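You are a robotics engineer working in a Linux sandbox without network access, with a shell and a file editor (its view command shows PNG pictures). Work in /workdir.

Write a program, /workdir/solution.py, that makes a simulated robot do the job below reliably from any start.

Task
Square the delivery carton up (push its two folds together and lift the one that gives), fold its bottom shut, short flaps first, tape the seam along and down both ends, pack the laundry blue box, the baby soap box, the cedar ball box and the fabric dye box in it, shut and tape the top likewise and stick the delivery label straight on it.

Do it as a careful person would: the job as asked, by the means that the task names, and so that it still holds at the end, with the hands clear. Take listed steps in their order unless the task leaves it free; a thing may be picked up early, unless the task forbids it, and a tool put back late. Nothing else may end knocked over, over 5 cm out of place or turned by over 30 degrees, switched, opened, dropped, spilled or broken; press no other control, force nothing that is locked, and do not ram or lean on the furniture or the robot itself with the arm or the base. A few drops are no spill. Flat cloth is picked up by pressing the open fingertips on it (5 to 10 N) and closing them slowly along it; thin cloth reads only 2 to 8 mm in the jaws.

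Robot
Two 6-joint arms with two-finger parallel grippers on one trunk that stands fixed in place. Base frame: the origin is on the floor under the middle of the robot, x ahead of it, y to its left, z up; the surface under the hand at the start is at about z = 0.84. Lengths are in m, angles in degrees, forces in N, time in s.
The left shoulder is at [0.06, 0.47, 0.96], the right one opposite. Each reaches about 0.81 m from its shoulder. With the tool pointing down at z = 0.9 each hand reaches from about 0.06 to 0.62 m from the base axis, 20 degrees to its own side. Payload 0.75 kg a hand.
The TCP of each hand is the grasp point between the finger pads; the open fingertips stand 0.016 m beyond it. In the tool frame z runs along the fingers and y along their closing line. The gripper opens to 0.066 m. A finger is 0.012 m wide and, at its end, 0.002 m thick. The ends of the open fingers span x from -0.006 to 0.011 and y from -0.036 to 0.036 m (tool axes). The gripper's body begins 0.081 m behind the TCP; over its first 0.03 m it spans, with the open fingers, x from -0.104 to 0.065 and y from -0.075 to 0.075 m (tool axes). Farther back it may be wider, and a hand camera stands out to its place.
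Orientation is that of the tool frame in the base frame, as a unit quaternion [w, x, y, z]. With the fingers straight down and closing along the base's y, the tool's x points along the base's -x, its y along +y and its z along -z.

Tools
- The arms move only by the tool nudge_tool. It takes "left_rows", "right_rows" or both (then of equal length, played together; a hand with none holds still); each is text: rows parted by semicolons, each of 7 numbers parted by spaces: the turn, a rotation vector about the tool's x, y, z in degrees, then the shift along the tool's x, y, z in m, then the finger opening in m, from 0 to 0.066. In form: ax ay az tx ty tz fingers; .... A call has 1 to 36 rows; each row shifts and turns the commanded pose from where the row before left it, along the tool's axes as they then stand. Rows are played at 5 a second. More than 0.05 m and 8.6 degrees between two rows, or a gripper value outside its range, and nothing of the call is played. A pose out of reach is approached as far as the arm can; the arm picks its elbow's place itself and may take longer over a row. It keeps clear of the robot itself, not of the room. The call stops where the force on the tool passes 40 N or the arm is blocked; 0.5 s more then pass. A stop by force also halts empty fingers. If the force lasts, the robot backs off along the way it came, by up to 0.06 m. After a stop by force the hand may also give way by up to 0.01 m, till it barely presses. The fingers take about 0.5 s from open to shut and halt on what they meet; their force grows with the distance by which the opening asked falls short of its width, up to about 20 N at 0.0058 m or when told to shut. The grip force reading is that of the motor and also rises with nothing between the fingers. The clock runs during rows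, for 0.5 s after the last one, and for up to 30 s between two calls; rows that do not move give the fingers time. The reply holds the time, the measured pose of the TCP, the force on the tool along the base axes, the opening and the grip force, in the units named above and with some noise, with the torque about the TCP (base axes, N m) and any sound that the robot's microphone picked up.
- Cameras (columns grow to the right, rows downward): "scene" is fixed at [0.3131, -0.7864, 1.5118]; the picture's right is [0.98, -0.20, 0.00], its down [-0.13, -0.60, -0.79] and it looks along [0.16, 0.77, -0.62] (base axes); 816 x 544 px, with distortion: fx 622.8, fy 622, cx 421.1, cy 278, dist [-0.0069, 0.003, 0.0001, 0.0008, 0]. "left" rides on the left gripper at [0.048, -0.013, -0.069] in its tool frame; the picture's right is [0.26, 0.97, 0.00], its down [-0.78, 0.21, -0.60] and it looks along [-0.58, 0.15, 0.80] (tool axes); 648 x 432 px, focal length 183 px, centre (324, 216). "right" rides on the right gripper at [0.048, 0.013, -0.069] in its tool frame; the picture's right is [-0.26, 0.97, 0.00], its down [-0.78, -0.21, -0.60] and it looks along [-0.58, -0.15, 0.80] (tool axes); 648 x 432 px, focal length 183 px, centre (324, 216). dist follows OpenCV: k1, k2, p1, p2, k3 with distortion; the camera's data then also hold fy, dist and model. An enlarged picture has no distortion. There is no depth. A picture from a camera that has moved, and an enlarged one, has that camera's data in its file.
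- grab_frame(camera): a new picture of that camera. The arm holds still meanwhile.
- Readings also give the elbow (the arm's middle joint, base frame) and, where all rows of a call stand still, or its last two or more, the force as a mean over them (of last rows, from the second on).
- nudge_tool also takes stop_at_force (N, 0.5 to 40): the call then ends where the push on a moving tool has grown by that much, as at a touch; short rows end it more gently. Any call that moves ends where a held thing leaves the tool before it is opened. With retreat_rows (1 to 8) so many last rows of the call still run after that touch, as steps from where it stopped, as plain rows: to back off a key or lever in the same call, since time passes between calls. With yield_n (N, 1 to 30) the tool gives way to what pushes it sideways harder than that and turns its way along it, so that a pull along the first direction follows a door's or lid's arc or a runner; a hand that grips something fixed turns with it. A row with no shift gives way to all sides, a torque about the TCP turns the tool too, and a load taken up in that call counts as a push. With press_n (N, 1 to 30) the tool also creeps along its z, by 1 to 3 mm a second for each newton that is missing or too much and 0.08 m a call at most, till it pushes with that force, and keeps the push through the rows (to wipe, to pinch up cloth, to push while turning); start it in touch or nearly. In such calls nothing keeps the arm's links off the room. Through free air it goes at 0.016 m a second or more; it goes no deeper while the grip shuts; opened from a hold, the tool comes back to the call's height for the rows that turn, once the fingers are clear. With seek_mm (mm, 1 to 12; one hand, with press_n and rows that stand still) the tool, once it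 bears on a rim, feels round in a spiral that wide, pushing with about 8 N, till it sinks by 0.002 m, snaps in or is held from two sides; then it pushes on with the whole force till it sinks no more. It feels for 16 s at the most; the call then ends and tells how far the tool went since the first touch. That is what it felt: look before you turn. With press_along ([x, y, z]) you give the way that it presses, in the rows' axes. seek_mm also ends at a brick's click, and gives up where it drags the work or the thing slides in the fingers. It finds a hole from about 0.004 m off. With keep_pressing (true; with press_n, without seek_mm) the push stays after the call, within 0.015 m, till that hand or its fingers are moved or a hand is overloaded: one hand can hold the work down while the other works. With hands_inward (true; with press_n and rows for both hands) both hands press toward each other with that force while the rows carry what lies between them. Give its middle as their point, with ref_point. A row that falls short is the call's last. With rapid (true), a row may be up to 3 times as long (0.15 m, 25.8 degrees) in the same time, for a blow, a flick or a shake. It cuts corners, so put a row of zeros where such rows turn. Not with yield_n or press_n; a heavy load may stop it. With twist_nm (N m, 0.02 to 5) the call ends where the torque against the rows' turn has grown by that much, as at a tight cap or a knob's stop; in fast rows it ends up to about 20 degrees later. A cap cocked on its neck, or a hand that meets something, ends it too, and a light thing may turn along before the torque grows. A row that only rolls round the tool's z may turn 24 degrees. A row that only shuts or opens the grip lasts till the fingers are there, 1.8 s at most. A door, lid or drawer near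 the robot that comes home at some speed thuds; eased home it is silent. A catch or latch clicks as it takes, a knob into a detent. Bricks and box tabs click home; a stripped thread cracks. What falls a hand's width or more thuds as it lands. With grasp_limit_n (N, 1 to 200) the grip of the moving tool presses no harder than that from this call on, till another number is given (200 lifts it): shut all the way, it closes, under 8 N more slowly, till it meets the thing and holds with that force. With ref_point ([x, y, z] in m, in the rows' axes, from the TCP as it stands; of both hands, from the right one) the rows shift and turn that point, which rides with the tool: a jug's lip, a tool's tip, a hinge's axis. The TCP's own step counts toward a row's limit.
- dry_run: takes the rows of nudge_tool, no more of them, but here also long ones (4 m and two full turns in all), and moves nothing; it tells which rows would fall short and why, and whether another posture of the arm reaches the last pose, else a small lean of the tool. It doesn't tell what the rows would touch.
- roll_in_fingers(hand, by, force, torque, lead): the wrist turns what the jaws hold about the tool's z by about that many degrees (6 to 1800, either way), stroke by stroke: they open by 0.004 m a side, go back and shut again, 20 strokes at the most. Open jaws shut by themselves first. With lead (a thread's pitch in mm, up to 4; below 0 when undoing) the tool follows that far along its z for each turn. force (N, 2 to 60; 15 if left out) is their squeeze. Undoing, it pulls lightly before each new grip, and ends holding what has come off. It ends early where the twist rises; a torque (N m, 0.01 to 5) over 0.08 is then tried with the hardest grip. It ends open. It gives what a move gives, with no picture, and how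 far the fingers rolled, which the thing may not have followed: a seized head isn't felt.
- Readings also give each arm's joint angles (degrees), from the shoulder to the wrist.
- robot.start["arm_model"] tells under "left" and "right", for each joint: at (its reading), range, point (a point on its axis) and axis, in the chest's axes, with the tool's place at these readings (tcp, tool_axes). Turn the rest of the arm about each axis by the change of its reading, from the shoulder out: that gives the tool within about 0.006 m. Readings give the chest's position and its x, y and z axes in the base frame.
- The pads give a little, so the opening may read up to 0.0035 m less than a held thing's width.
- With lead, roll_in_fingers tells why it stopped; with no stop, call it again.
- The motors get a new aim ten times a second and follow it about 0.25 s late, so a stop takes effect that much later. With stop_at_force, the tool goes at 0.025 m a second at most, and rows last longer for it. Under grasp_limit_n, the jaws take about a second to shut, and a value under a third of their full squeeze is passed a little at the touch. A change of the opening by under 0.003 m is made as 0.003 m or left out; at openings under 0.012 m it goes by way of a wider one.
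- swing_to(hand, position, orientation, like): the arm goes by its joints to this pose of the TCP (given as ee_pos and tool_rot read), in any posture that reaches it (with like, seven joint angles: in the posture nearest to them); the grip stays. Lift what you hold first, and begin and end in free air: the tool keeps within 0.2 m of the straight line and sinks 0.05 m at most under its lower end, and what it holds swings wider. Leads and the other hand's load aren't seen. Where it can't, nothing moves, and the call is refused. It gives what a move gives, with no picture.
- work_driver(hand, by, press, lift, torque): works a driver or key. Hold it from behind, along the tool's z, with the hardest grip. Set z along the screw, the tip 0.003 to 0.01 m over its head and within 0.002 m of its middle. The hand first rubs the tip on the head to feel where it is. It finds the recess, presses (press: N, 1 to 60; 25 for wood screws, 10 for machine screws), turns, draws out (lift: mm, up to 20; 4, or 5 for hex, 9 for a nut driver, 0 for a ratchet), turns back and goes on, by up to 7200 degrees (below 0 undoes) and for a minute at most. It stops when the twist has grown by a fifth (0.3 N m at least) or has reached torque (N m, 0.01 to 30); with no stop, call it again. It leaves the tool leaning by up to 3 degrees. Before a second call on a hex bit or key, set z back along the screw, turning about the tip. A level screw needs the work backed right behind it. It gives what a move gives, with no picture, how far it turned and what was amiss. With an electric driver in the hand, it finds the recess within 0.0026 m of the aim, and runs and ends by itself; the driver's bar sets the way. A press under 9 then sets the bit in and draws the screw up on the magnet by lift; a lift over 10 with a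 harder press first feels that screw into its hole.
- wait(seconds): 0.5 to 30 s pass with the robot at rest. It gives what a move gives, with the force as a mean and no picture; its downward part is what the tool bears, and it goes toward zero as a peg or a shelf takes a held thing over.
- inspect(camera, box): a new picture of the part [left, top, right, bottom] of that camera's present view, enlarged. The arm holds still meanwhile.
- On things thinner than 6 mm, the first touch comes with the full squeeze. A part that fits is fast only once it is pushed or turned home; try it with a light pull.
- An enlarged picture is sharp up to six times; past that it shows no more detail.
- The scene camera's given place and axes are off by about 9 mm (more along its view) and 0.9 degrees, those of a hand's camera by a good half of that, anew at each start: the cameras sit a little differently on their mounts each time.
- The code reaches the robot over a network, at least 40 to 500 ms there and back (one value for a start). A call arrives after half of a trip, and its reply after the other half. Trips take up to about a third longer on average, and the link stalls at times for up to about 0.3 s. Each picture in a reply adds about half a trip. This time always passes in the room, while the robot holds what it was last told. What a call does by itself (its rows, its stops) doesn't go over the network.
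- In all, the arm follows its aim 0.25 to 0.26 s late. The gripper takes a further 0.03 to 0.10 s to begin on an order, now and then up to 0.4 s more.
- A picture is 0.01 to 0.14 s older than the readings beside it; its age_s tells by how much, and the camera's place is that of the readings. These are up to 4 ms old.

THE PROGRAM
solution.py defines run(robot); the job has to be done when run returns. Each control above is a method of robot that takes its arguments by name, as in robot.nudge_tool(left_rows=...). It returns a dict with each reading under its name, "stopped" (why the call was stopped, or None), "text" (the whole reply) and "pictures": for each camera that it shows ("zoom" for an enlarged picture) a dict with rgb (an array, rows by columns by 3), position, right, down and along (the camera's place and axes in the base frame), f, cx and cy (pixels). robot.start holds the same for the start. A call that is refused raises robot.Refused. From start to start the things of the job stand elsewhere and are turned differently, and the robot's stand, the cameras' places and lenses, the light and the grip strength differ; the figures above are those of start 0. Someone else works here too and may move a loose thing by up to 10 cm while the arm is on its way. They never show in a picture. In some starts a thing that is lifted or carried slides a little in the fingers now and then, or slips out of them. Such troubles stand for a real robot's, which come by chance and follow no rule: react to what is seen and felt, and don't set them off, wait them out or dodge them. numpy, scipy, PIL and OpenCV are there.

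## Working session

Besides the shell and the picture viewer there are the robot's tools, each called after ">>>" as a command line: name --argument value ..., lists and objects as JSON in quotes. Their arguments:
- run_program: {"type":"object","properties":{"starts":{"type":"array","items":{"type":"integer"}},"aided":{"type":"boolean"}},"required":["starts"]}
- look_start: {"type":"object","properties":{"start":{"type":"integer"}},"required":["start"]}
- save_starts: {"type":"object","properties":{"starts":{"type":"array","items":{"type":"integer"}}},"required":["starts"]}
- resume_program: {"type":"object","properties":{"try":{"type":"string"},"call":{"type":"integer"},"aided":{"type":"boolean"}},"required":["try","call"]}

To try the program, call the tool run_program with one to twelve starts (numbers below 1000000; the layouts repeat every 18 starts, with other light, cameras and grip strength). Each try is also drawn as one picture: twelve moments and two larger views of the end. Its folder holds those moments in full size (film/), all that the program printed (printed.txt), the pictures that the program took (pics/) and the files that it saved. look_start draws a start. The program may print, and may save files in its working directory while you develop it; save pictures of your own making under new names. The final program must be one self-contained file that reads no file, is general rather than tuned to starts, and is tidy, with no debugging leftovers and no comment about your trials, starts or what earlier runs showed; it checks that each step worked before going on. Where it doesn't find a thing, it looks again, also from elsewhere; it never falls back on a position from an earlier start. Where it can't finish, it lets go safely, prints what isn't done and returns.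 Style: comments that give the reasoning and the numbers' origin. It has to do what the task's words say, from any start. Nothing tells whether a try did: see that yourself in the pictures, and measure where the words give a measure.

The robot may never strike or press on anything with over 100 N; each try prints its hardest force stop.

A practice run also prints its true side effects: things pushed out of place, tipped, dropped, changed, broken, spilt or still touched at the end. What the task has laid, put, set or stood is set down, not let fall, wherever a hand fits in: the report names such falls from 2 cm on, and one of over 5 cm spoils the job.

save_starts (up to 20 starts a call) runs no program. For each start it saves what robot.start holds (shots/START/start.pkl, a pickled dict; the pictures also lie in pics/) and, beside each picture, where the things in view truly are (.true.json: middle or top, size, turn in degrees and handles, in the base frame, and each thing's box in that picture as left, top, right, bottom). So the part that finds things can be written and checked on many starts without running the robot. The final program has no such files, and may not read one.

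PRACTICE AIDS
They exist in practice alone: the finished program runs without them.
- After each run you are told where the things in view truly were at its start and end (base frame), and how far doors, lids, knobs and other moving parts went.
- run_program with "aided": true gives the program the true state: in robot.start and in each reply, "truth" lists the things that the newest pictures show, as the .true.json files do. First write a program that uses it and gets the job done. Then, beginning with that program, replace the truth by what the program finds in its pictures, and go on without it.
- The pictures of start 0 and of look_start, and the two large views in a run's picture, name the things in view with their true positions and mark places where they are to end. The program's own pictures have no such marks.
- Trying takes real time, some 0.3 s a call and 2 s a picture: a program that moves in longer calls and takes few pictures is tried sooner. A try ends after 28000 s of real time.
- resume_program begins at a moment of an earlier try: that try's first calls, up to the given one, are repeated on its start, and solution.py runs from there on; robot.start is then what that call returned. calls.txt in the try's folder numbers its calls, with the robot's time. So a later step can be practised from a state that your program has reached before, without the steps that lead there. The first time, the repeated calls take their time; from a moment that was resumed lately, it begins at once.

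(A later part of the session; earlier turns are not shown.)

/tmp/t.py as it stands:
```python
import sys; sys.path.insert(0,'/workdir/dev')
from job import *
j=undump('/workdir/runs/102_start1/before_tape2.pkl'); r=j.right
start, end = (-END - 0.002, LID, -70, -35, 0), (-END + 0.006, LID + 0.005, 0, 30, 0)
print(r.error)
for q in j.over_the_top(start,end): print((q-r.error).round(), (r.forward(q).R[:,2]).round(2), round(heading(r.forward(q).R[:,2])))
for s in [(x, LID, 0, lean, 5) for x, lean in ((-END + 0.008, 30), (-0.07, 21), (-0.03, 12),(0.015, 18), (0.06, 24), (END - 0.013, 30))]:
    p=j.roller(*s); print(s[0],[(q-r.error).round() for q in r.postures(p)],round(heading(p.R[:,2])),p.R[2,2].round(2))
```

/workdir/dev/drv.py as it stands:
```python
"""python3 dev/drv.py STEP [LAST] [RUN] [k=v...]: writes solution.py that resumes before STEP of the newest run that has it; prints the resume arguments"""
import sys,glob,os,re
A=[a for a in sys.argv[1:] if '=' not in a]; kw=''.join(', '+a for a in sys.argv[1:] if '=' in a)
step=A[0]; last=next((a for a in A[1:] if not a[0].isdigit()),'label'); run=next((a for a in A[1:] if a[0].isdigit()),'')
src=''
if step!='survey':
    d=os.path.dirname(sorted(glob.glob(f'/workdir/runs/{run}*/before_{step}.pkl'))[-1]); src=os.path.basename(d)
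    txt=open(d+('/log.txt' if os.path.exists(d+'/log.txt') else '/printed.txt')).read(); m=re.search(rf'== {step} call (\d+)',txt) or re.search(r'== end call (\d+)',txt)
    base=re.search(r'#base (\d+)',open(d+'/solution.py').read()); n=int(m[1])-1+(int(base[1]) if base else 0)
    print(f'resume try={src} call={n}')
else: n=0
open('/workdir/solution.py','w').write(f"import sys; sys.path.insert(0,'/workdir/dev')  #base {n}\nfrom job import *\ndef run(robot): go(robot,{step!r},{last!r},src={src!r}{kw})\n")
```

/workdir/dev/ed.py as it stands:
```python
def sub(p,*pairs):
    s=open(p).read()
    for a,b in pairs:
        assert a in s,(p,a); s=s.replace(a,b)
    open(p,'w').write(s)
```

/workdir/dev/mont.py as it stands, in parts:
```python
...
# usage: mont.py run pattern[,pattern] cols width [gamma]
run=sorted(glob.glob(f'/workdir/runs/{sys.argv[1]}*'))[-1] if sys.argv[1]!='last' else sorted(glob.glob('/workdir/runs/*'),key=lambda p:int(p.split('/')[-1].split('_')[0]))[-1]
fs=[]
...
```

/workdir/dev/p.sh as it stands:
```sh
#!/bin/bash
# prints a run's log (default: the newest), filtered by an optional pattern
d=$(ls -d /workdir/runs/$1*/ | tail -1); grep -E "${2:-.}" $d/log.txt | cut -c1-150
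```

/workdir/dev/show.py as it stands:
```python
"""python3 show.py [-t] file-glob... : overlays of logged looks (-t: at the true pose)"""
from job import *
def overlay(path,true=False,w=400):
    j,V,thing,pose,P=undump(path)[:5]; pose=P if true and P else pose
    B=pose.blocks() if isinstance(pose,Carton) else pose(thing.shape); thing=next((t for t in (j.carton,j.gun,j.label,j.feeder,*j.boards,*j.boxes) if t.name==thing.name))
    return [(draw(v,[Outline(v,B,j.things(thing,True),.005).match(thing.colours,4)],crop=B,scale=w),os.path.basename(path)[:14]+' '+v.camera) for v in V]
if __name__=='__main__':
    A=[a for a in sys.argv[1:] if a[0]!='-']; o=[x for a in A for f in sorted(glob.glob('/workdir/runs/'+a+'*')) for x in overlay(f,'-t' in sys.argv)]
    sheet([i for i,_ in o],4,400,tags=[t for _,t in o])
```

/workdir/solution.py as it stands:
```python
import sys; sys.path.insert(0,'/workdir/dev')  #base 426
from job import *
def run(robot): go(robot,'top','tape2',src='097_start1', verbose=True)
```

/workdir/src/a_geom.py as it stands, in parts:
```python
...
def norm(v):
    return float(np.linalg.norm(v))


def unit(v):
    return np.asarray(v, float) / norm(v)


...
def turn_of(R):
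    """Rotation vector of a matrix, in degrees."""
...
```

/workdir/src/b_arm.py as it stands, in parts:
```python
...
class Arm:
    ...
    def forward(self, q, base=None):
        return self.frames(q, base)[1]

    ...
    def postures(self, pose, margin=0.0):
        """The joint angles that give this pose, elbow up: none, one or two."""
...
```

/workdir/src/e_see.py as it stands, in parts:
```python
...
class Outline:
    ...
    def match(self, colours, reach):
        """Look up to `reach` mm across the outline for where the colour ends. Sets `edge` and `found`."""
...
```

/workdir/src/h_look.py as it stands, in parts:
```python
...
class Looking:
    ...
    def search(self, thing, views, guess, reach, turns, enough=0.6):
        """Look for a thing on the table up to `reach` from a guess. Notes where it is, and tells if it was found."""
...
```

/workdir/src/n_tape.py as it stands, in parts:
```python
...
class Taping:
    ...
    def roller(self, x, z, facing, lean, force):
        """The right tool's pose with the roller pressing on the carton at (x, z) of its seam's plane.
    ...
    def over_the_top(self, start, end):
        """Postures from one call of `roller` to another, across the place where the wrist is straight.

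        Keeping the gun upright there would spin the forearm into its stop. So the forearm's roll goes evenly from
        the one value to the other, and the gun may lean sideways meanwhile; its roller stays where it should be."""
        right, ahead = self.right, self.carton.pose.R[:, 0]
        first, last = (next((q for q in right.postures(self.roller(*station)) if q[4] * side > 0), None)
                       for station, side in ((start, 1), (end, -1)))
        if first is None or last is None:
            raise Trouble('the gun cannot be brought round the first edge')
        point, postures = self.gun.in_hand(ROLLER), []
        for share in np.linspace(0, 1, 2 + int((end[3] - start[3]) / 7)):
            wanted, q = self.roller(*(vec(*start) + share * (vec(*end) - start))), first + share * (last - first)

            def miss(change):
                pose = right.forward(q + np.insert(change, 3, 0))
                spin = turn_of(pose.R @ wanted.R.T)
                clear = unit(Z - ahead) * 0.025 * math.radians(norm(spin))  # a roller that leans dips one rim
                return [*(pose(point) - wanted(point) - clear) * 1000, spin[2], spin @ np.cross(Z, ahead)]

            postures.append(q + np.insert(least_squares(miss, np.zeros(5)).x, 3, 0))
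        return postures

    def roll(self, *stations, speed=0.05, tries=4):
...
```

```bash
cd /workdir; python3 - <<'E'
import sys; sys.path.insert(0,'dev')
from ed import sub
sub('src/n_tape.py',("""        point, postures = self.gun.in_hand(ROLLER), []
        for share in np.linspace(0, 1, 2 + int((end[3] - start[3]) / 7)):
            wanted, q = self.roller(*(vec(*start) + share * (vec(*end) - start))), first + share * (last - first)

            def miss(change):
                pose = right.forward(q + np.insert(change, 3, 0))
                spin = turn_of(pose.R @ wanted.R.T)
                clear = unit(Z - ahead) * 0.025 * math.radians(norm(spin))  # a roller that leans dips one rim
                return [*(pose(point) - wanted(point) - clear) * 1000, spin[2], spin @ np.cross(Z, ahead)]

            postures.append(q + np.insert(least_squares(miss, np.zeros(5)).x, 3, 0))
        return postures
""","""        point, postures = self.gun.in_hand(ROLLER), []
        for share in np.linspace(0, 1, 14):
            wanted, q = self.roller(*(vec(*start) + share * (vec(*end) - start))), first + share * (last - first)

            def miss(change):
                pose = right.forward(q + np.insert(change, 3, (0, 0)))
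                spin = turn_of(pose.R @ wanted.R.T)
                clear = unit(Z - ahead) * 0.025 * math.radians(norm(spin))  # a roller that leans dips one rim
                return [*(pose(point) - wanted(point) - clear) * 1000, spin @ np.cross(Z, ahead)]

            postures.append(q + np.insert(least_squares(miss, np.zeros(4)).x, 3, (0, 0)))
        return postures
"""),("So the forearm's roll goes evenly from\n        the one value to the other, and the gun may lean sideways meanwhile;","So the forearm and the wrist go evenly\n        from the one value to the other, and the gun may lean sideways meanwhile;"))
E
python3 /tmp/t.py | head -15; sed -i 's/102_start1\/before_tape2/096_start1\/before_tape/' /tmp/t.py;  python3 /tmp/t.py
```

```text
[-0.57  -0.079  0.302 -0.949 -0.809  1.47 ]
[  7.  10. 108. 122.  47.  84.] [ 0.71  0.7  -0.  ] 45
[ 10.   9. 104. 114.  41.  87.] [ 0.7   0.72 -0.06] 46
[ 12.   8. 101. 107.  36.  90.] [ 0.69  0.71 -0.12] 46
[16.  7. 99. 99. 31. 94.] [ 0.69  0.7  -0.17] 45
[19.  6. 98. 92. 26. 97.] [ 0.7   0.68 -0.21] 44
[ 22.   4.  98.  84.  21. 100.] [ 0.72  0.65 -0.23] 42
[ 26.   3.  98.  77.  15. 104.] [ 0.75  0.62 -0.24] 40
[ 30.   2.  99.  69.  10. 107.] [ 0.77  0.6  -0.24] 38
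[ 33.   0. 100.  62.   5. 111.] [ 0.79  0.58 -0.22] 36
[ 37.  -1. 103.  55.  -0. 114.] [ 0.8   0.57 -0.18] 35
[ 40.  -3. 106.  47.  -6. 117.] [ 0.81  0.57 -0.14] 35
[ 44.  -4. 109.  40. -11. 120.] [ 0.81  0.58 -0.1 ] 36
[ 47.  -6. 113.  32. -16. 123.] [ 0.79  0.61 -0.04] 38
[ 50.  -7. 117.  25. -21. 126.] [0.76 0.65 0.  ] 41
[-0.57  -0.079  0.302 -0.949 -0.809  1.47 ]
[  1.  -3. 109. 115.  35.  96.] [ 0.85  0.52 -0.01] 31
[  4.  -5. 108. 112.  31.  95.] [ 0.86  0.52 -0.02] 31
[  6.  -6. 107. 109.  27.  94.] [ 0.86  0.51 -0.03] 31
[  9.  -8. 106. 106.  23.  93.] [ 0.86  0.51 -0.04] 31
[ 13.  -9. 105. 102.  20.  91.] [ 0.86  0.51 -0.04] 30
[ 16. -10. 105.  99.  16.  90.] [ 0.86  0.5  -0.04] 30
[ 20. -11. 105.  96.  12.  88.] [ 0.86  0.5  -0.05] 30
[ 24. -12. 104.  93.   8.  87.] [ 0.86  0.5  -0.04] 30
[ 27. -12. 104.  90.   4.  85.] [ 0.86  0.5  -0.04] 30
[ 31. -12. 105.  87.   0.  83.] [ 0.86  0.5  -0.04] 30
[ 35. -12. 105.  83.  -4.  81.] [ 0.86  0.5  -0.03] 30
[ 39. -12. 105.  80.  -8.  79.] [ 0.86  0.51 -0.02] 30
[ 43. -12. 106.  77. -11.  78.] [ 0.86  0.51 -0.02] 31
[ 47. -11. 107.  74. -15.  76.] [ 0.86  0.51 -0.01] 31
-0.10550000000000001 [array([  47.,  -11.,  109., -112.,   18.,  -94.]), array([ 47., -11., 109.,  68., -16.,  86.])] 31 -0.01
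-0.07 [array([  48.,  -11.,  107., -106.,   18.,  -93.]), array([ 48., -11., 107.,  74., -16.,  87.])] 31 -0.01
-0.03 [array([  49.,  -11.,  106., -102.,   19.,  -89.]), array([ 49., -11., 106.,  78., -17.,  91.])] 31 -0.01
0.015 [array([ 60.,  -6., 101., -97.,  30., -99.]), array([ 60.,  -6., 101.,  83., -28.,  81.])] 31 -0.01
0.06 [array([  70.,    1.,   94.,  -94.,   39., -106.]), array([ 70.,   1.,  94.,  86., -38.,  74.])] 31 -0.01
0.1005 [array([  77.,    9.,   85.,  -92.,   46., -114.]), array([ 77.,   9.,  85.,  88., -44.,  66.])] 31 -0.01
```

```bash
cd /workdir; nproc; free -g | head -2; df -h . | tail -1; du -sh runs; python3 dev/drv.py survey verbose=True
```

```text
2
               total        used        free      shared  buff/cache   available
Mem:               3           0           3           0           0           3
/dev/vda        252G  2.9G   79G   4% /
1.2G	runs
```

>>> run_program --starts '[0,2,3,4,5,14]' --aided true

```text
start 0: the program ran to its end; ended at 489 s after 304 calls; force stops 0; side effects: none; picture: runs/103_start0/film.png
truly, at the start (base frame, m): laundry blue box middle [0.439, 0.193, 0.869], turned -89.0 degrees; delivery carton inside top [0.4, -0.115, 0.918], turned -90.0 degrees; baby soap box middle [0.442, 0.083, 0.868], turned -89.0 degrees; cedar ball box middle [0.354, 0.191, 0.87], turned -89.0 degrees; fabric dye box middle [0.357, 0.081, 0.867], turned -89.0 degrees; delivery label middle [0.566, 0.141, 0.926], turned -89.0 degrees; delivery carton left bottom flap middle [0.36, -0.08, 0.848], turned to 0.0 degrees (shut 90.0, open 0.0); goods board middle [0.486, 0.139, 0.845], turned -89.0 degrees; delivery carton front bottom flap middle [0.356, -0.115, 0.842], turned to 0.0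 degrees (shut 90.0, open 0.0); delivery carton left wall middle [0.445, -0.08, 0.848], turned to 2.0 degrees (shut 90.0, open 0.0); delivery carton back bottom flap middle [0.356, -0.265, 0.851], turned to 0.0 degrees (shut 90.0, open 0.0); label feeder middle [0.592, 0.142, 0.888], turned -89.0 degrees; delivery carton right bottom flap middle [0.36, -0.3, 0.844], turned to -0.0 degrees (shut 90.0, open 0.0); delivery carton back wall middle [0.445, -0.265, 0.851], turned to 178.0 degrees (shut 90.0, open 0.0); delivery carton left top flap middle [0.53, -0.08, 0.848], turned to 0.0 degrees (shut 90.0, open 0.0); delivery carton front top flap middle [0.534, -0.115, 0.842], turned to 0.0 degrees (shut 90.0, open 0.0)
truly, at the end (base frame, m): delivery carton middle [0.284, -0.175, 0.892], turned 134.0 degrees; laundry blue box middle [0.439, 0.197, 0.869], turned -89.0 degrees; delivery carton inside top [0.339, -0.122, 0.848], turned 134.0 degrees; baby soap box middle [0.442, 0.083, 0.868], turned -89.0 degrees; cedar ball box middle [0.354, 0.191, 0.87], turned -89.0 degrees; fabric dye box middle [0.357, 0.081, 0.867], turned -89.0 degrees; delivery label middle [0.566, 0.141, 0.926], turned -89.0 degrees; goods board middle [0.486, 0.139, 0.845], turned -89.0 degrees; delivery carton front top flap middle [0.268, -0.19, 0.975], turned to -33.5 degrees (shut 90.0, open 0.0); label feeder middle [0.592, 0.142, 0.888], turned -89.0 degrees; delivery carton left top flap middle [0.414, -0.199, 0.977], turned to 1.4 degrees (shut 90.0, open 0.0); delivery carton right top flap middle [0.259, -0.04, 0.977], turned to 1.4 degrees (shut 90.0, open 0.0); delivery carton back top flap middle [0.407, -0.046, 0.972], turned to -40.0 degrees (shut 90.0, open 0.0); delivery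 carton back wall middle [0.389, -0.064, 0.892], turned to 92.6 degrees (shut 90.0, open 0.0); delivery carton left wall middle [0.414, -0.199, 0.892], turned to 87.4 degrees (shut 90.0, open 0.0); delivery carton right wall middle [0.258, -0.039, 0.892], turned to 87.4 degrees (shut 90.0, open 0.0)
truly, parts that move: delivery carton left bottom flap turns from 90 (shut) to 0 (open) degrees: 0 at the start, 0 to 147.4 on the way, 89.9 at the end; delivery carton front bottom flap turns from 90 (shut) to 0 (open) degrees: 0 at the start, -0.1 to 90.3 on the way, 90.2 at the end; delivery carton left wall turns from 90 (shut) to 0 (open) degrees: 2 at the start, 2 to 132.6 on the way, 87.4 at the end; delivery carton back bottom flap turns from 90 (shut) to 0 (open) degrees: 0 at the start, 0 to 90.3 on the way, 90 at the end; delivery carton right bottom flap turns from 90 (shut) to 0 (open) degrees: -0 at the start, -0 to 146.5 on the way, 89.9 at the end; delivery carton back wall turns from 90 (shut) to 0 (open) degrees: 178 at the start, 47.4 to 178 on the way, 92.6 at the end; delivery carton left top flap turns from 90 (shut) to 0 (open) degrees: 0 at the start, 0 to 2.6 on the way, 1.4 at the end; delivery carton front top flap turns from 90 (shut) to 0 (open) degrees: 0 at the start, -59.6 to 1.7 on the way, -33.5 at the end
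TROUBLE pack a move was stopped: stopped in row 5 (left hand): the held thing left the tool; the commanded pose is now the measured one

start 2: the program ran to its end; ended at 1173 s after 580 calls; force stops 0; side effects: pc cedar was dropped, not set down; cedar ball box was let fall 22 cm into its place; picture: runs/103_start2/film.png
truly, at the start (base frame, m): laundry blue box middle [0.489, 0.25, 0.869], turned -90.0 degrees; delivery carton inside top [0.45, -0.065, 0.918], turned -90.0 degrees; baby soap box middle [0.489, 0.14, 0.868], turned -90.0 degrees; cedar ball box middle [0.404, 0.25, 0.87], turned -90.0 degrees; fabric dye box middle [0.404, 0.14, 0.867], turned -90.0 degrees; delivery label middle [0.614, 0.195, 0.926], turned -90.0 degrees; delivery carton front bottom flap middle [0.406, -0.065, 0.842], turned to 0.0 degrees (shut 90.0, open 0.0); delivery carton left bottom flap middle [0.41, -0.03, 0.848], turned to 0.0 degrees (shut 90.0, open 0.0); delivery carton back bottom flap middle [0.406, -0.215, 0.851], turned to 0.0 degrees (shut 90.0, open 0.0); delivery carton right bottom flap middle [0.41, -0.25, 0.844], turned to -0.0 degrees (shut 90.0, open 0.0); delivery carton left wall middle [0.495, -0.03, 0.848], turned to 2.0 degrees (shut 90.0, open 0.0); goods board middle [0.534, 0.195, 0.845], turned -90.0 degrees; delivery carton back wall middle [0.495, -0.215, 0.851], turned to 178.0 degrees (shut 90.0, open 0.0); delivery carton right wall middle [0.495, -0.25, 0.844], turned to 2.0 degrees (shut 90.0, open 0.0); delivery carton left top flap middle [0.58, -0.03, 0.848], turned to 0.0 degrees (shut 90.0, open 0.0); label feeder middle [0.64, 0.194, 0.888], turned -90.0 degrees
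truly, at the end (base frame, m): delivery carton middle [0.331, -0.17, 0.892], turned 133.0 degrees; delivery label middle [0.364, -0.145, 0.945], turned -136.0 degrees; delivery carton right top flap middle [0.336, -0.06, 0.939], turned to 89.8 degrees (shut 90.0, open 0.0); delivery carton front top flap middle [0.359, -0.144, 0.943], turned to 90.1 degrees (shut 90.0, open 0.0); delivery carton right wall middle [0.309, -0.033, 0.892], turned to 87.5 degrees (shut 90.0, open 0.0); delivery carton back top flap middle [0.411, -0.086, 0.943], turned to 90.1 degrees (shut 90.0, open 0.0); delivery carton left top flap middle [0.434, -0.17, 0.939], turned to 89.8 degrees (shut 90.0, open 0.0); delivery carton back wall middle [0.439, -0.06, 0.892], turned to 92.5 degrees (shut 90.0, open 0.0); delivery carton left wall middle [0.462, -0.196, 0.892], turned to 87.5 degrees (shut 90.0, open 0.0); delivery carton back bottom flap middle [0.411, -0.086, 0.842], turned to 90.0 degrees (shut 90.0, open 0.0); goods board middle [0.534, 0.195, 0.845], turned -90.0 degrees; red tape gun middle [0.522, -0.415, 0.88], turned -1.0 degrees; tape gun board middle [0.524, -0.419, 0.845], turned -92.0 degrees; label feeder middle [0.64, 0.194, 0.888], turned -90.0 degrees
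truly, parts that move: delivery carton front bottom flap turns from 90 (shut) to 0 (open) degrees: 0 at the start, -0.1 to 90.4 on the way, 90 at the end; delivery carton left bottom flap turns from 90 (shut) to 0 (open) degrees: 0 at the start, -0.4 to 151 on the way, 89.7 at the end; delivery carton back bottom flap turns from 90 (shut) to 0 (open) degrees: 0 at the start, 0 to 90.3 on the way, 90 at the end; delivery carton right bottom flap turns from 90 (shut) to 0 (open) degrees: -0 at the start, -0 to 146.2 on the way, 89.7 at the end; delivery carton left wall turns from 90 (shut) to 0 (open) degrees: 2 at the start, 2 to 133.7 on the way, 87.5 at the end; delivery carton back wall turns from 90 (shut) to 0 (open) degrees: 178 at the start, 46.3 to 178 on the way, 92.5 at the end; delivery carton right wall turns from 90 (shut) to 0 (open) degrees: 2 at the start, 2 to 133.7 on the way, 87.5 at the end; delivery carton left top flap turns from 90 (shut) to 0 (open) degrees: 0 at the start, 0 to 111.8 on the way, 89.8 at the end

start 3: the program ran to its end; ended at 1077 s after 604 calls; force stops 0; side effects: none; picture: runs/103_start3/film.png
truly, at the start (base frame, m): laundry blue box middle [0.438, 0.287, 0.869], turned -90.0 degrees; delivery carton inside top [0.4, -0.015, 0.918], turned -90.0 degrees; baby soap box middle [0.439, 0.177, 0.868], turned -90.0 degrees; cedar ball box middle [0.353, 0.287, 0.87], turned -90.0 degrees; fabric dye box middle [0.354, 0.177, 0.867], turned -90.0 degrees; delivery label middle [0.564, 0.233, 0.926], turned -90.0 degrees; delivery carton front bottom flap middle [0.356, -0.015, 0.842], turned to 0.0 degrees (shut 90.0, open 0.0); delivery carton left bottom flap middle [0.36, 0.02, 0.848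], turned to 0.0 degrees (shut 90.0, open 0.0); delivery carton back bottom flap middle [0.356, -0.165, 0.851], turned to 0.0 degrees (shut 90.0, open 0.0); delivery carton left wall middle [0.445, 0.02, 0.848], turned to 2.0 degrees (shut 90.0, open 0.0); delivery carton right bottom flap middle [0.36, -0.2, 0.844], turned to -0.0 degrees (shut 90.0, open 0.0); delivery carton back wall middle [0.445, -0.165, 0.851], turned to 178.0 degrees (shut 90.0, open 0.0); delivery carton right wall middle [0.445, -0.2, 0.844], turned to 2.0 degrees (shut 90.0, open 0.0); delivery carton left top flap middle [0.53, 0.02, 0.848], turned to 0.0 degrees (shut 90.0, open 0.0); delivery carton front top flap middle [0.534, -0.015, 0.842], turned to 0.0 degrees (shut 90.0, open 0.0); goods board middle [0.484, 0.232, 0.845], turned -90.0 degrees
truly, at the end (base frame, m): delivery carton middle [0.278, -0.153, 0.892], turned 135.0 degrees; delivery label middle [0.312, -0.127, 0.945], turned -135.0 degrees; delivery carton right top flap middle [0.28, -0.044, 0.939], turned to 89.8 degrees (shut 90.0, open 0.0); delivery carton front top flap middle [0.306, -0.126, 0.943], turned to 90.1 degrees (shut 90.0, open 0.0); delivery carton right wall middle [0.253, -0.018, 0.892], turned to 88.3 degrees (shut 90.0, open 0.0); delivery carton back top flap middle [0.357, -0.068, 0.943], turned to 90.1 degrees (shut 90.0, open 0.0); delivery carton left top flap middle [0.383, -0.15, 0.939], turned to 89.8 degrees (shut 90.0, open 0.0); delivery carton back wall middle [0.385, -0.042, 0.892], turned to 91.7 degrees (shut 90.0, open 0.0); delivery carton left wall middle [0.41, -0.176, 0.892], turned to 88.3 degrees (shut 90.0, open 0.0); red tape gun middle [0.475, -0.384, 0.88], turned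 2.0 degrees; goods board middle [0.484, 0.233, 0.845], turned -90.0 degrees; tape gun board middle [0.477, -0.388, 0.845], turned -89.0 degrees; label feeder middle [0.59, 0.233, 0.888], turned -90.0 degrees
truly, parts that move: delivery carton front bottom flap turns from 90 (shut) to 0 (open) degrees: 0 at the start, -0.3 to 90.3 on the way, 90 at the end; delivery carton left bottom flap turns from 90 (shut) to 0 (open) degrees: 0 at the start, -1.1 to 149.2 on the way, 89.7 at the end; delivery carton back bottom flap turns from 90 (shut) to 0 (open) degrees: 0 at the start, 0 to 90.3 on the way, 90.1 at the end; delivery carton left wall turns from 90 (shut) to 0 (open) degrees: 2 at the start, 2 to 133.3 on the way, 88.3 at the end; delivery carton right bottom flap turns from 90 (shut) to 0 (open) degrees: -0 at the start, -0 to 147.9 on the way, 89.8 at the end; delivery carton back wall turns from 90 (shut) to 0 (open) degrees: 178 at the start, 46.7 to 178 on the way, 91.7 at the end; delivery carton right wall turns from 90 (shut) to 0 (open) degrees: 2 at the start, 2 to 89.3 on the way, 88.3 at the end; delivery carton left top flap turns from 90 (shut) to 0 (open) degrees: 0 at the start, 0 to 112 on the way, 89.8 at the end

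start 4: the program ran to its end; ended at 412 s after 263 calls; force stops 0; side effects: none; picture: runs/103_start4/film.png
truly, at the start (base frame, m): laundry blue box middle [0.535, 0.15, 0.869], turned -90.0 degrees; delivery carton inside top [0.5, -0.165, 0.918], turned -90.0 degrees; baby soap box middle [0.535, 0.04, 0.868], turned -90.0 degrees; cedar ball box middle [0.45, 0.15, 0.87], turned -90.0 degrees; fabric dye box middle [0.45, 0.04, 0.867], turned -90.0 degrees; delivery label middle [0.66, 0.095, 0.926], turned -90.0 degrees; delivery carton front bottom flap middle [0.456, -0.165, 0.842], turned to 0.0 degrees (shut 90.0, open 0.0); delivery carton left bottom flap middle [0.46, -0.13, 0.848], turned to 0.0 degrees (shut 90.0, open 0.0); delivery carton back bottom flap middle [0.456, -0.315, 0.851], turned to 0.0 degrees (shut 90.0, open 0.0); delivery carton left wall middle [0.545, -0.13, 0.848], turned to 2.0 degrees (shut 90.0, open 0.0); delivery carton back wall middle [0.545, -0.315, 0.851], turned to 178.0 degrees (shut 90.0, open 0.0); delivery carton left top flap middle [0.63, -0.13, 0.848], turned to 0.0 degrees (shut 90.0, open 0.0); delivery carton front top flap middle [0.634, -0.165, 0.842], turned to 0.0 degrees (shut 90.0, open 0.0); delivery carton back top flap middle [0.634, -0.315, 0.851], turned to 0.0 degrees (shut 90.0, open 0.0)
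truly, at the end (base frame, m): delivery carton middle [0.509, -0.131, 0.966], turned 126.0 degrees; laundry blue box middle [0.535, 0.15, 0.869], turned -90.0 degrees; delivery carton inside top [0.448, -0.176, 1.011], turned 126.0 degrees; baby soap box middle [0.535, 0.04, 0.868], turned -90.0 degrees; cedar ball box middle [0.45, 0.15, 0.87], turned -90.0 degrees; fabric dye box middle [0.45, 0.04, 0.867], turned -90.0 degrees; delivery label middle [0.66, 0.095, 0.926], turned -90.0 degrees; delivery carton right bottom flap middle [0.404, -0.117, 1.013], turned to 90.0 degrees (shut 90.0, open 0.0); delivery carton right wall middle [0.381, -0.086, 0.966], turned to 89.9 degrees (shut 90.0, open 0.0); delivery carton back bottom flap middle [0.416, -0.199, 1.017], turned to 90.3 degrees (shut 90.0, open 0.0); delivery carton back wall middle [0.385, -0.222, 0.966], turned to 90.1 degrees (shut 90.0, open 0.0); delivery carton left bottom flap middle [0.491, -0.236, 1.013], turned to 90.2 degrees (shut 90.0, open 0.0); delivery carton front bottom flap middle [0.479, -0.153, 1.017], turned to 90.3 degrees (shut 90.0, open 0.0); delivery carton right top flap middle [0.382, -0.087, 0.882], turned to 1.4 degrees (shut 90.0, open 0.0); delivery carton left wall middle [0.514, -0.266, 0.966], turned to 89.9 degrees (shut 90.0, open 0.0); delivery carton back top flap middle [0.386, -0.221, 0.878], turned to 1.2 degrees (shut 90.0, open 0.0)
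truly, parts that move: delivery carton front bottom flap turns from 90 (shut) to 0 (open) degrees: 0 at the start, -0.1 to 90.4 on the way, 90.3 at the end; delivery carton left bottom flap turns from 90 (shut) to 0 (open) degrees: 0 at the start, 0 to 151.9 on the way, 90.2 at the end; delivery carton back bottom flap turns from 90 (shut) to 0 (open) degrees: 0 at the start, 0 to 90.5 on the way, 90.3 at the end; delivery carton left wall turns from 90 (shut) to 0 (open) degrees: 2 at the start, 2 to 132.7 on the way, 89.9 at the end; delivery carton back wall turns from 90 (shut) to 0 (open) degrees: 178 at the start, 47.3 to 178 on the way, 90.1 at the end; delivery carton left top flap turns from 90 (shut) to 0 (open) degrees: 0 at the start, 0 to 0 on the way, 0 at the end; delivery carton front top flap turns from 90 (shut) to 0 (open) degrees: 0 at the start, -2.9 to 1.4 on the way, -0.1 at the end; delivery carton back top flap turns from 90 (shut) to 0 (open) degrees: 0 at the start, -0.3 to 6.1 on the way, 1.2 at the end
TROUBLE turn the right hand has no free way to [ 0.543 -0.306  0.954]

start 5: the program ran to its end; ended at 746 s after 462 calls; force stops 0; side effects: pc carton back top is still touched; picture: runs/103_start5/film.png
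truly, at the start (base frame, m): laundry blue box middle [0.435, 0.25, 0.869], turned -90.0 degrees; delivery carton inside top [0.4, -0.065, 0.918], turned -90.0 degrees; baby soap box middle [0.435, 0.14, 0.868], turned -90.0 degrees; cedar ball box middle [0.35, 0.25, 0.87], turned -90.0 degrees; fabric dye box middle [0.35, 0.14, 0.867], turned -90.0 degrees; delivery label middle [0.56, 0.195, 0.926], turned -90.0 degrees; delivery carton left bottom flap middle [0.36, -0.03, 0.848], turned to 0.0 degrees (shut 90.0, open 0.0); delivery carton front bottom flap middle [0.356, -0.065, 0.842], turned to 0.0 degrees (shut 90.0, open 0.0); delivery carton left wall middle [0.445, -0.03, 0.848], turned to 2.0 degrees (shut 90.0, open 0.0); delivery carton back bottom flap middle [0.356, -0.215, 0.851], turned to 0.0 degrees (shut 90.0, open 0.0); delivery carton right bottom flap middle [0.36, -0.25, 0.844], turned to -0.0 degrees (shut 90.0, open 0.0); delivery carton back wall middle [0.445, -0.215, 0.851], turned to 178.0 degrees (shut 90.0, open 0.0); delivery carton left top flap middle [0.53, -0.03, 0.848], turned to 0.0 degrees (shut 90.0, open 0.0); delivery carton right wall middle [0.445, -0.25, 0.844], turned to 2.0 degrees (shut 90.0, open 0.0); delivery carton front top flap middle [0.534, -0.065, 0.842], turned to 0.0 degrees (shut 90.0, open 0.0); goods board middle [0.48, 0.195, 0.845], turned -90.0 degrees
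truly, at the end (base frame, m): delivery carton middle [0.285, -0.178, 0.892], turned 136.0 degrees; laundry blue box middle [0.33, -0.064, 0.865], turned -47.0 degrees; delivery carton inside top [0.339, -0.123, 0.848], turned 136.0 degrees; baby soap box middle [0.396, -0.131, 0.864], turned 136.0 degrees; cedar ball box middle [0.276, -0.114, 0.866], turned 135.0 degrees; fabric dye box middle [0.347, -0.18, 0.863], turned 136.0 degrees; delivery label middle [0.56, 0.195, 0.926], turned -90.0 degrees; delivery carton right top flap middle [0.285, -0.069, 0.939], turned to 90.0 degrees (shut 90.0, open 0.0); delivery carton back top flap middle [0.362, -0.092, 0.943], turned to 90.3 degrees (shut 90.0, open 0.0); delivery carton back wall middle [0.389, -0.065, 0.892], turned to 91.8 degrees (shut 90.0, open 0.0); delivery carton right wall middle [0.257, -0.043, 0.892], turned to 88.2 degrees (shut 90.0, open 0.0); delivery carton front top flap middle [0.27, -0.193, 0.975], turned to -34.0 degrees (shut 90.0, open 0.0); delivery carton right bottom flap middle [0.285, -0.069, 0.845], turned to 89.7 degrees (shut 90.0, open 0.0); delivery carton left top flap middle [0.389, -0.174, 0.939], turned to 90.0 degrees (shut 90.0, open 0.0); delivery carton back bottom flap middle [0.362, -0.092, 0.842], turned to 90.0 degrees (shut 90.0, open 0.0); delivery carton front bottom flap middle [0.312, -0.151, 0.842], turned to 90.0 degrees (shut 90.0, open 0.0)
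truly, parts that move: delivery carton left bottom flap turns from 90 (shut) to 0 (open) degrees: 0 at the start, -0.4 to 146 on the way, 89.7 at the end; delivery carton front bottom flap turns from 90 (shut) to 0 (open) degrees: 0 at the start, -0.1 to 90.3 on the way, 90 at the end; delivery carton left wall turns from 90 (shut) to 0 (open) degrees: 2 at the start, 2 to 135 on the way, 88.1 at the end; delivery carton back bottom flap turns from 90 (shut) to 0 (open) degrees: 0 at the start, 0 to 90.3 on the way, 90 at the end; delivery carton right bottom flap turns from 90 (shut) to 0 (open) degrees: -0 at the start, -0 to 151.3 on the way, 89.7 at the end; delivery carton back wall turns from 90 (shut) to 0 (open) degrees: 178 at the start, 45 to 178 on the way, 91.8 at the end; delivery carton left top flap turns from 90 (shut) to 0 (open) degrees: 0 at the start, 0 to 109.7 on the way, 90 at the end; delivery carton right wall turns from 90 (shut) to 0 (open) degrees: 2 at the start, 2 to 135 on the way, 88.2 at the end
TROUBLE top the right hand has no free way to [ 0.241 -0.221  0.982]

start 14: the program ran to its end; ended at 676 s after 452 calls; force stops 1, the hardest at 40 N; side effects: pc carton left top is still touched; pc carton back top is still touched; pc carton right top is still touched; picture: runs/103_start14/film.png
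truly, at the start (base frame, m): laundry blue box middle [0.485, 0.143, 0.869], turned -91.0 degrees; delivery carton inside top [0.45, -0.165, 0.918], turned -90.0 degrees; baby soap box middle [0.483, 0.033, 0.868], turned -91.0 degrees; cedar ball box middle [0.4, 0.145, 0.87], turned -91.0 degrees; fabric dye box middle [0.398, 0.035, 0.867], turned -91.0 degrees; delivery label middle [0.609, 0.086, 0.926], turned -91.0 degrees; delivery carton left bottom flap middle [0.41, -0.13, 0.848], turned to 0.0 degrees (shut 90.0, open 0.0); delivery carton front bottom flap middle [0.406, -0.165, 0.842], turned to 0.0 degrees (shut 90.0, open 0.0); delivery carton left wall middle [0.495, -0.13, 0.848], turned to 2.0 degrees (shut 90.0, open 0.0); delivery carton back bottom flap middle [0.406, -0.315, 0.851], turned to 0.0 degrees (shut 90.0, open 0.0); delivery carton right bottom flap middle [0.41, -0.35, 0.844], turned to -0.0 degrees (shut 90.0, open 0.0); delivery carton back wall middle [0.495, -0.315, 0.851], turned to 178.0 degrees (shut 90.0, open 0.0); delivery carton left top flap middle [0.58, -0.13, 0.848], turned to 0.0 degrees (shut 90.0, open 0.0); delivery carton front top flap middle [0.584, -0.165, 0.842], turned to 0.0 degrees (shut 90.0, open 0.0); delivery carton right wall middle [0.495, -0.35, 0.844], turned to 2.0 degrees (shut 90.0, open 0.0); delivery carton back top flap middle [0.584, -0.315, 0.851], turned to 0.0 degrees (shut 90.0, open 0.0)
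truly, at the end (base frame, m): delivery carton middle [0.329, -0.227, 0.892], turned 132.0 degrees; laundry blue box middle [0.38, -0.116, 0.865], turned -49.0 degrees; delivery carton inside top [0.386, -0.175, 0.848], turned 132.0 degrees; baby soap box middle [0.445, -0.188, 0.864], turned 130.0 degrees; cedar ball box middle [0.324, -0.164, 0.866], turned -50.0 degrees; fabric dye box middle [0.394, -0.235, 0.863], turned 131.0 degrees; delivery label middle [0.609, 0.086, 0.926], turned -91.0 degrees; delivery carton back top flap middle [0.439, -0.125, 0.981], turned to 6.6 degrees (shut 90.0, open 0.0); delivery carton front top flap middle [0.313, -0.241, 0.975], turned to -33.9 degrees (shut 90.0, open 0.0); delivery carton right top flap middle [0.334, -0.118, 0.952], turned to 70.0 degrees (shut 90.0, open 0.0); delivery carton left top flap middle [0.437, -0.232, 0.955], turned to 64.7 degrees (shut 90.0, open 0.0); delivery carton back wall middle [0.442, -0.122, 0.892], turned to 90.5 degrees (shut 90.0, open 0.0); delivery carton front bottom flap middle [0.357, -0.201, 0.842], turned to 90.0 degrees (shut 90.0, open 0.0); delivery carton left wall middle [0.461, -0.257, 0.892], turned to 89.5 degrees (shut 90.0, open 0.0); delivery carton back bottom flap middle [0.414, -0.148, 0.842], turned to 90.1 degrees (shut 90.0, open 0.0); delivery carton right wall middle [0.31, -0.092, 0.892], turned to 89.5 degrees (shut 90.0, open 0.0)
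truly, parts that move: delivery carton left bottom flap turns from 90 (shut) to 0 (open) degrees: 0 at the start, -0.3 to 155.2 on the way, 89.7 at the end; delivery carton front bottom flap turns from 90 (shut) to 0 (open) degrees: 0 at the start, -0.1 to 90.3 on the way, 90 at the end; delivery carton left wall turns from 90 (shut) to 0 (open) degrees: 2 at the start, 2 to 132.5 on the way, 89.5 at the end; delivery carton back bottom flap turns from 90 (shut) to 0 (open) degrees: 0 at the start, 0 to 90.4 on the way, 90.1 at the end; delivery carton right bottom flap turns from 90 (shut) to 0 (open) degrees: -0 at the start, -0 to 150.2 on the way, 89.7 at the end; delivery carton back wall turns from 90 (shut) to 0 (open) degrees: 178 at the start, 47.5 to 178 on the way, 90.5 at the end; delivery carton left top flap turns from 90 (shut) to 0 (open) degrees: 0 at the start, 0 to 110.7 on the way, 64.7 at the end; delivery carton front top flap turns from 90 (shut) to 0 (open) degrees: 0 at the start, -60.4 to 1.7 on the way, -33.9 at the end
TROUBLE top a move was stopped: stopped in row 4 (left hand): the force on the tool passed its limit at 40 N (the readings are from after the stop); the commanded pose is now the measured one
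```

```bash
cd /workdir
dev/p.sh 103_start2 | sed -n '/== pack/,/== short2/p'; echo; dev/p.sh 103_start0 | sed -n '/== pack/,$p' | head -20; tail -4 runs/103_start0/texts.txt | sed 's/right_[^|]*|//g' | cut -c1-500
```

```text
== pack call 288 t=392
pick laundry blue box [np.float64(0.013437382550235272), 50, 0, 0] [-9. 22. 91. -44. 68. -81.] 0.44847584581007977
[290] see laundry 0.62 err [0.5 -0.4 0.3] yaw -0.5
[302] see laundry held 0.76 err [-0.4 -0.7 -0.9] yaw 1.1 tilt 12
[307] see laundry held 0.66 err [-1. -1.7 0.1] yaw 0.9 tilt 11
 low n=312 dC [-1 1 0] ds 0 sh 88 [-40 1 -34 1] l[-3 1 -7] op66 r[0 0 -1] op41
[315] see laundry 0.51 err [-1.6 2.2 -0.6] yaw -0.3
pick baby soap box [np.float64(0.005129345126688259), 45, 0, 0] [-21. 27. 85. 130. -60. 93.] 0.4691188549135067
[318] see baby 0.91 err [0. -0.2 0.2] yaw -0.4
[329] see baby held 0.78 err [-2.3 -1.7 0.5] yaw 0.6 tilt 12
[334] see baby held 0.77 err [-1. -1.7 -0.3] yaw 0.0 tilt 12
 low n=339 dC [-1 1 0] ds -0 sh 88 [-40 1 -34 1] l[-1 1 0] op66 r[1 0 -1] op45
[342] see baby 1.00 err [0.6 -0.2 -0.5] yaw -0.1
pick cedar ball box [np.float64(0.011786963980489883), 50, 0, 0] [-47. 35. 69. 27. 106. 44.] 0.51597956251814
[346] see cedar 1.00 err [-1.5 -0.3 0.3] yaw -0.0
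refused left [-49. 25. 79. 26. 106. 43.] [-46. 15. 59. -19. 85. -139.] it found no way there; nothing moved
[360] see cedar held 0.66 err [-0.8 -1.2 -1.2] yaw 0.8 tilt 11
[365] see cedar held 0.48 err [-0.9 -5.5 -7.6] yaw 0.8 tilt 11
 low n=371 dC [-1 1 0] ds -0 sh 88 [-40 1 -34 1] l[-1 0 -1] op66 r[1 0 2] op0
[374] see cedar 0.41 err [-2.7 -0.5 -0.5] yaw 0.0
pick fabric dye box [np.float64(0.0093087595315135), 50, 0, 0] [-27. 14. 104. -47. 52. -90.] 0.3986143520663201
[376] see fabric 0.71 err [-0.2 -0.8 0.1] yaw -0.5
[390] see fabric held 0.83 err [-1.5 -0.3 -1.1] yaw 0.6 tilt 11
[395] see fabric held 0.79 err [-0.8 -1. -0.3] yaw 0.2 tilt 11
 low n=399 dC [1 13 0] ds -3 sh 88 [-40 1 -34 1] l[-2 2 0] op66 r[0 -1 0] op39
[402] see fabric 0.57 err [0. -1.7 -0.5] yaw -1.7
[408] see carton 0.80 [389 -123 892] s 132 sh 89 [-38 2 -35 0] err [0.8 -0.3 -0.5] 0.6 1.3 [2 1 -1 -1]
== short2 call 408 t=535

== pack call 297 t=337
pick laundry blue box [np.float64(0.013088180154337973), 50, 0, 0] [-18. 15. 103. -46. 57. -86.] 0.4059931374135785
[299] see laundry 0.68 err [0.5 -1.2 0.1] yaw 0.5
TROUBLE a move was stopped: stopped in row 5 (left hand): the held thing left the tool; the commanded pose is now the measured one call 305
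Traceback (most recent call last):
 File "/workdir/dev/job.py", line 76, in go
 try: getattr(j,'step_'+name.rstrip('2'))()
 ~~~~~~~~~~~~~~~~~~~~~~~~~~~~~~~~~~~^^
 File "/workdir/src/z_job.py", line 72, in step_pack
 self.pick_box(box)
 ~~~~~~~~~~~~~^^^^^
 File "/workdir/src/p_pack.py", line 74, in pick_box
 rig.move({left: pose + 0.07 * Z}, speed=0.08)
 ~~~~~~~~^^^^^^^^^^^^^^^^^^^^^^^^^^^^^^^^^^^^^
 File "/workdir/src/b_arm.py", line 283, in move
 raise Stopped(f'a move was stopped: {stop}')
a_geom.Stopped: a move was stopped: stopped in row 5 (left hand): the held thing left the tool; the commanded pose is now the measured one
#302 t: 483.8 | left_ee_pos: [0.4297, 0.213, 0.8989] | left_contact_force: [3.8, -0.9, -6.2] | left_opening: 0.0657 | left_joint angles: [20.5, 17.8, 0.0, 106.1, 44.9, 52.3, 80.0] |     left joints allow a turn about the tool's z of: [250.0, -90.0]
#303 t: 484.6 | left_ee_pos: [0.4296, 0.2139, 0.8985] | left_contact_force: [-8.0, 1.7, 2.7] | left_opening: 0.0657 | left_joint angles: [20.4, 17.8, 0.0, 106.1, 44.5, 52.3, 80.2] |     left joints allow a turn about the tool's z of: [250.0, -90.0]
#304 t: 487.4 | left_ee_pos: [0.4279, 0.2158, 0.8688] | left_contact_force: [-4.8, 1.7, 4.3] | left_mean force: [-5.17, 1.68, 4.11] | left_opening: 0.0415 | left_joint angles: [20.1, 21.0, 0.0, 108.0, 47.7, 49.4, 75.3] |      left joints allow a turn about the tool's z of: [250.0, -100.0]
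#305 t: 489.4 | left_ee_pos: [0.4315, 0.216, 0.9295] | left_contact_force: [-0.1, -0.1, -0.9] | left_opening: 0.0 | left_joint angles: [20.3, 14.7, 0.0, 103.8, 41.4, 56.0, 85.4] |     left joints allow a turn about the tool's z of: [260.0, -90.0] | stopped in row 5 (left hand): the held thing left the tool; the commanded pose is now the measured one
```

View /workdir/runs/103_start3/film.png

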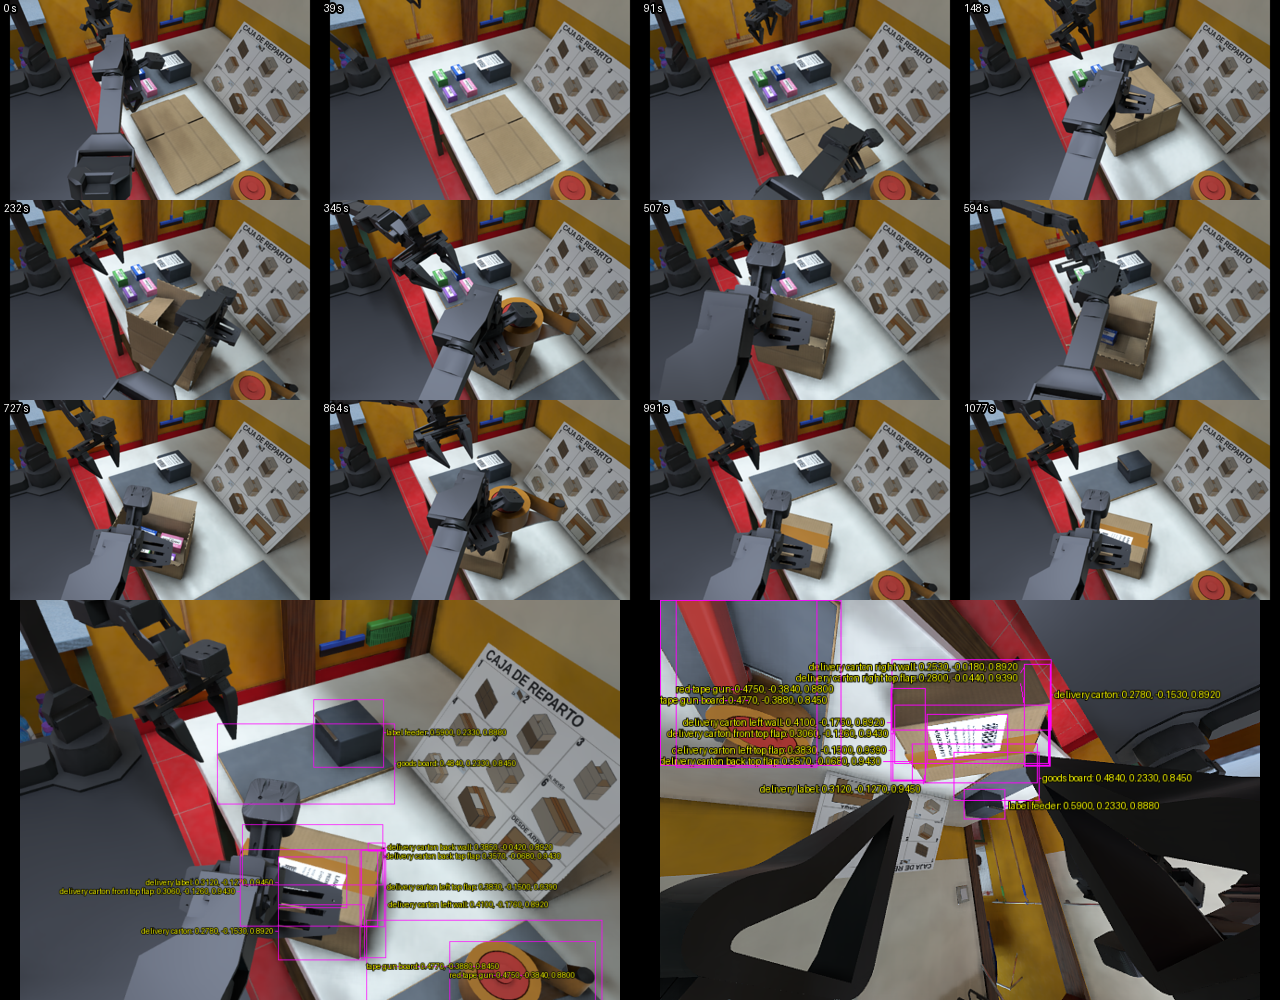

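```bash
cd /workdir; cat > dev/tx.py <<'E'
"""python3 dev/tx.py RUN first last [left|right]: the replies in short"""
import sys,glob,re
d=sorted(glob.glob(f'/workdir/runs/{sys.argv[1]}*'))[-1]; a,b=map(int,sys.argv[2:4]); side=sys.argv[4:] or ['left','right']
C={int(l.split()[0]):l.split()[-1] for l in open(d+'/calls.txt') if l[0].isdigit()}
base=re.search(r'#base (\d+)',open(d+'/solution.py').read()); base=int(base[1]) if base else 0
for l in open(d+'/texts.txt'):
    n=int(l.split()[0][1:])
    if a<=n<=b:
        P=l.strip().split(' | '); o=[]
        for p in P[1:]:
            m=re.match(r'(left|right)_(ee_pos|opening|joint angles|contact_force|mean force): (.*)',p)
            if m:
                if m[1] in side and (m[2] in('ee_pos','opening') or len(side)==1 and m[2]!='mean force'): o.append(re.sub(r'[\[\],]','',m[3]) if m[2]!='joint angles' else ' '.join('%.0f'%x for x in eval(m[3])))
            elif 'joints allow' not in p and 'picture' not in p: o.append(p[:130])
        print(n,P[0].split()[-1],C.get(n+base-1,'')[:5],' | '.join(o))
E
python3 dev/tx.py 103_start2 359 372; python3 dev/show.py 103_start2/looks/36[05]_cedar 103_start2/looks/395
```

```text
359 taken nudge 
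360 taken grab_ 
361 717.5 grab_ 0.3514 0.0267 1.0488 | 0.042 | 0.3504 -0.0386 1.0871 | 0.0661
362 720.9 swing 0.3518 0.0269 1.0485 | 0.0389 | 0.3503 -0.0255 1.0596 | 0.0389
363 723.1 swing 0.3498 0.0957 1.0583 | 0.0658 | 0.35 -0.0251 1.0597 | 0.0392
364 taken swing 
365 taken swing 
366 726.8 nudge 0.3489 0.0974 1.0583 | 0.0658 | 0.3091 -0.0592 1.153 | 0.0 | heard: thud | stopped (right hand): the held thing left the tool; the commanded pose is now the measured one
367 728.5 nudge 0.349 0.0973 1.0585 | 0.0658 | 0.2952 -0.1392 1.0979 | 0.0
368 730.0 nudge 0.3491 0.0973 1.0587 | 0.0658 | 0.2565 -0.2606 1.1381 | 0.0
369 732.0 nudge 0.3491 0.0973 1.0588 | 0.0658 | 0.366 -0.1307 0.9885 | 0.0
370 733.8 grab_ 0.3491 0.0972 1.0588 | 0.0658 | 0.3581 -0.1308 0.9381 | 0.0
371 735.8 swing 0.3491 0.0971 1.0588 | 0.0658 | 0.3564 -0.1337 0.9016 | 0.0
372 737.9 grab_ 0.3492 0.097 1.0588 | 0.0658 | 0.3558 -0.1329 0.9038 | 0.0498
```

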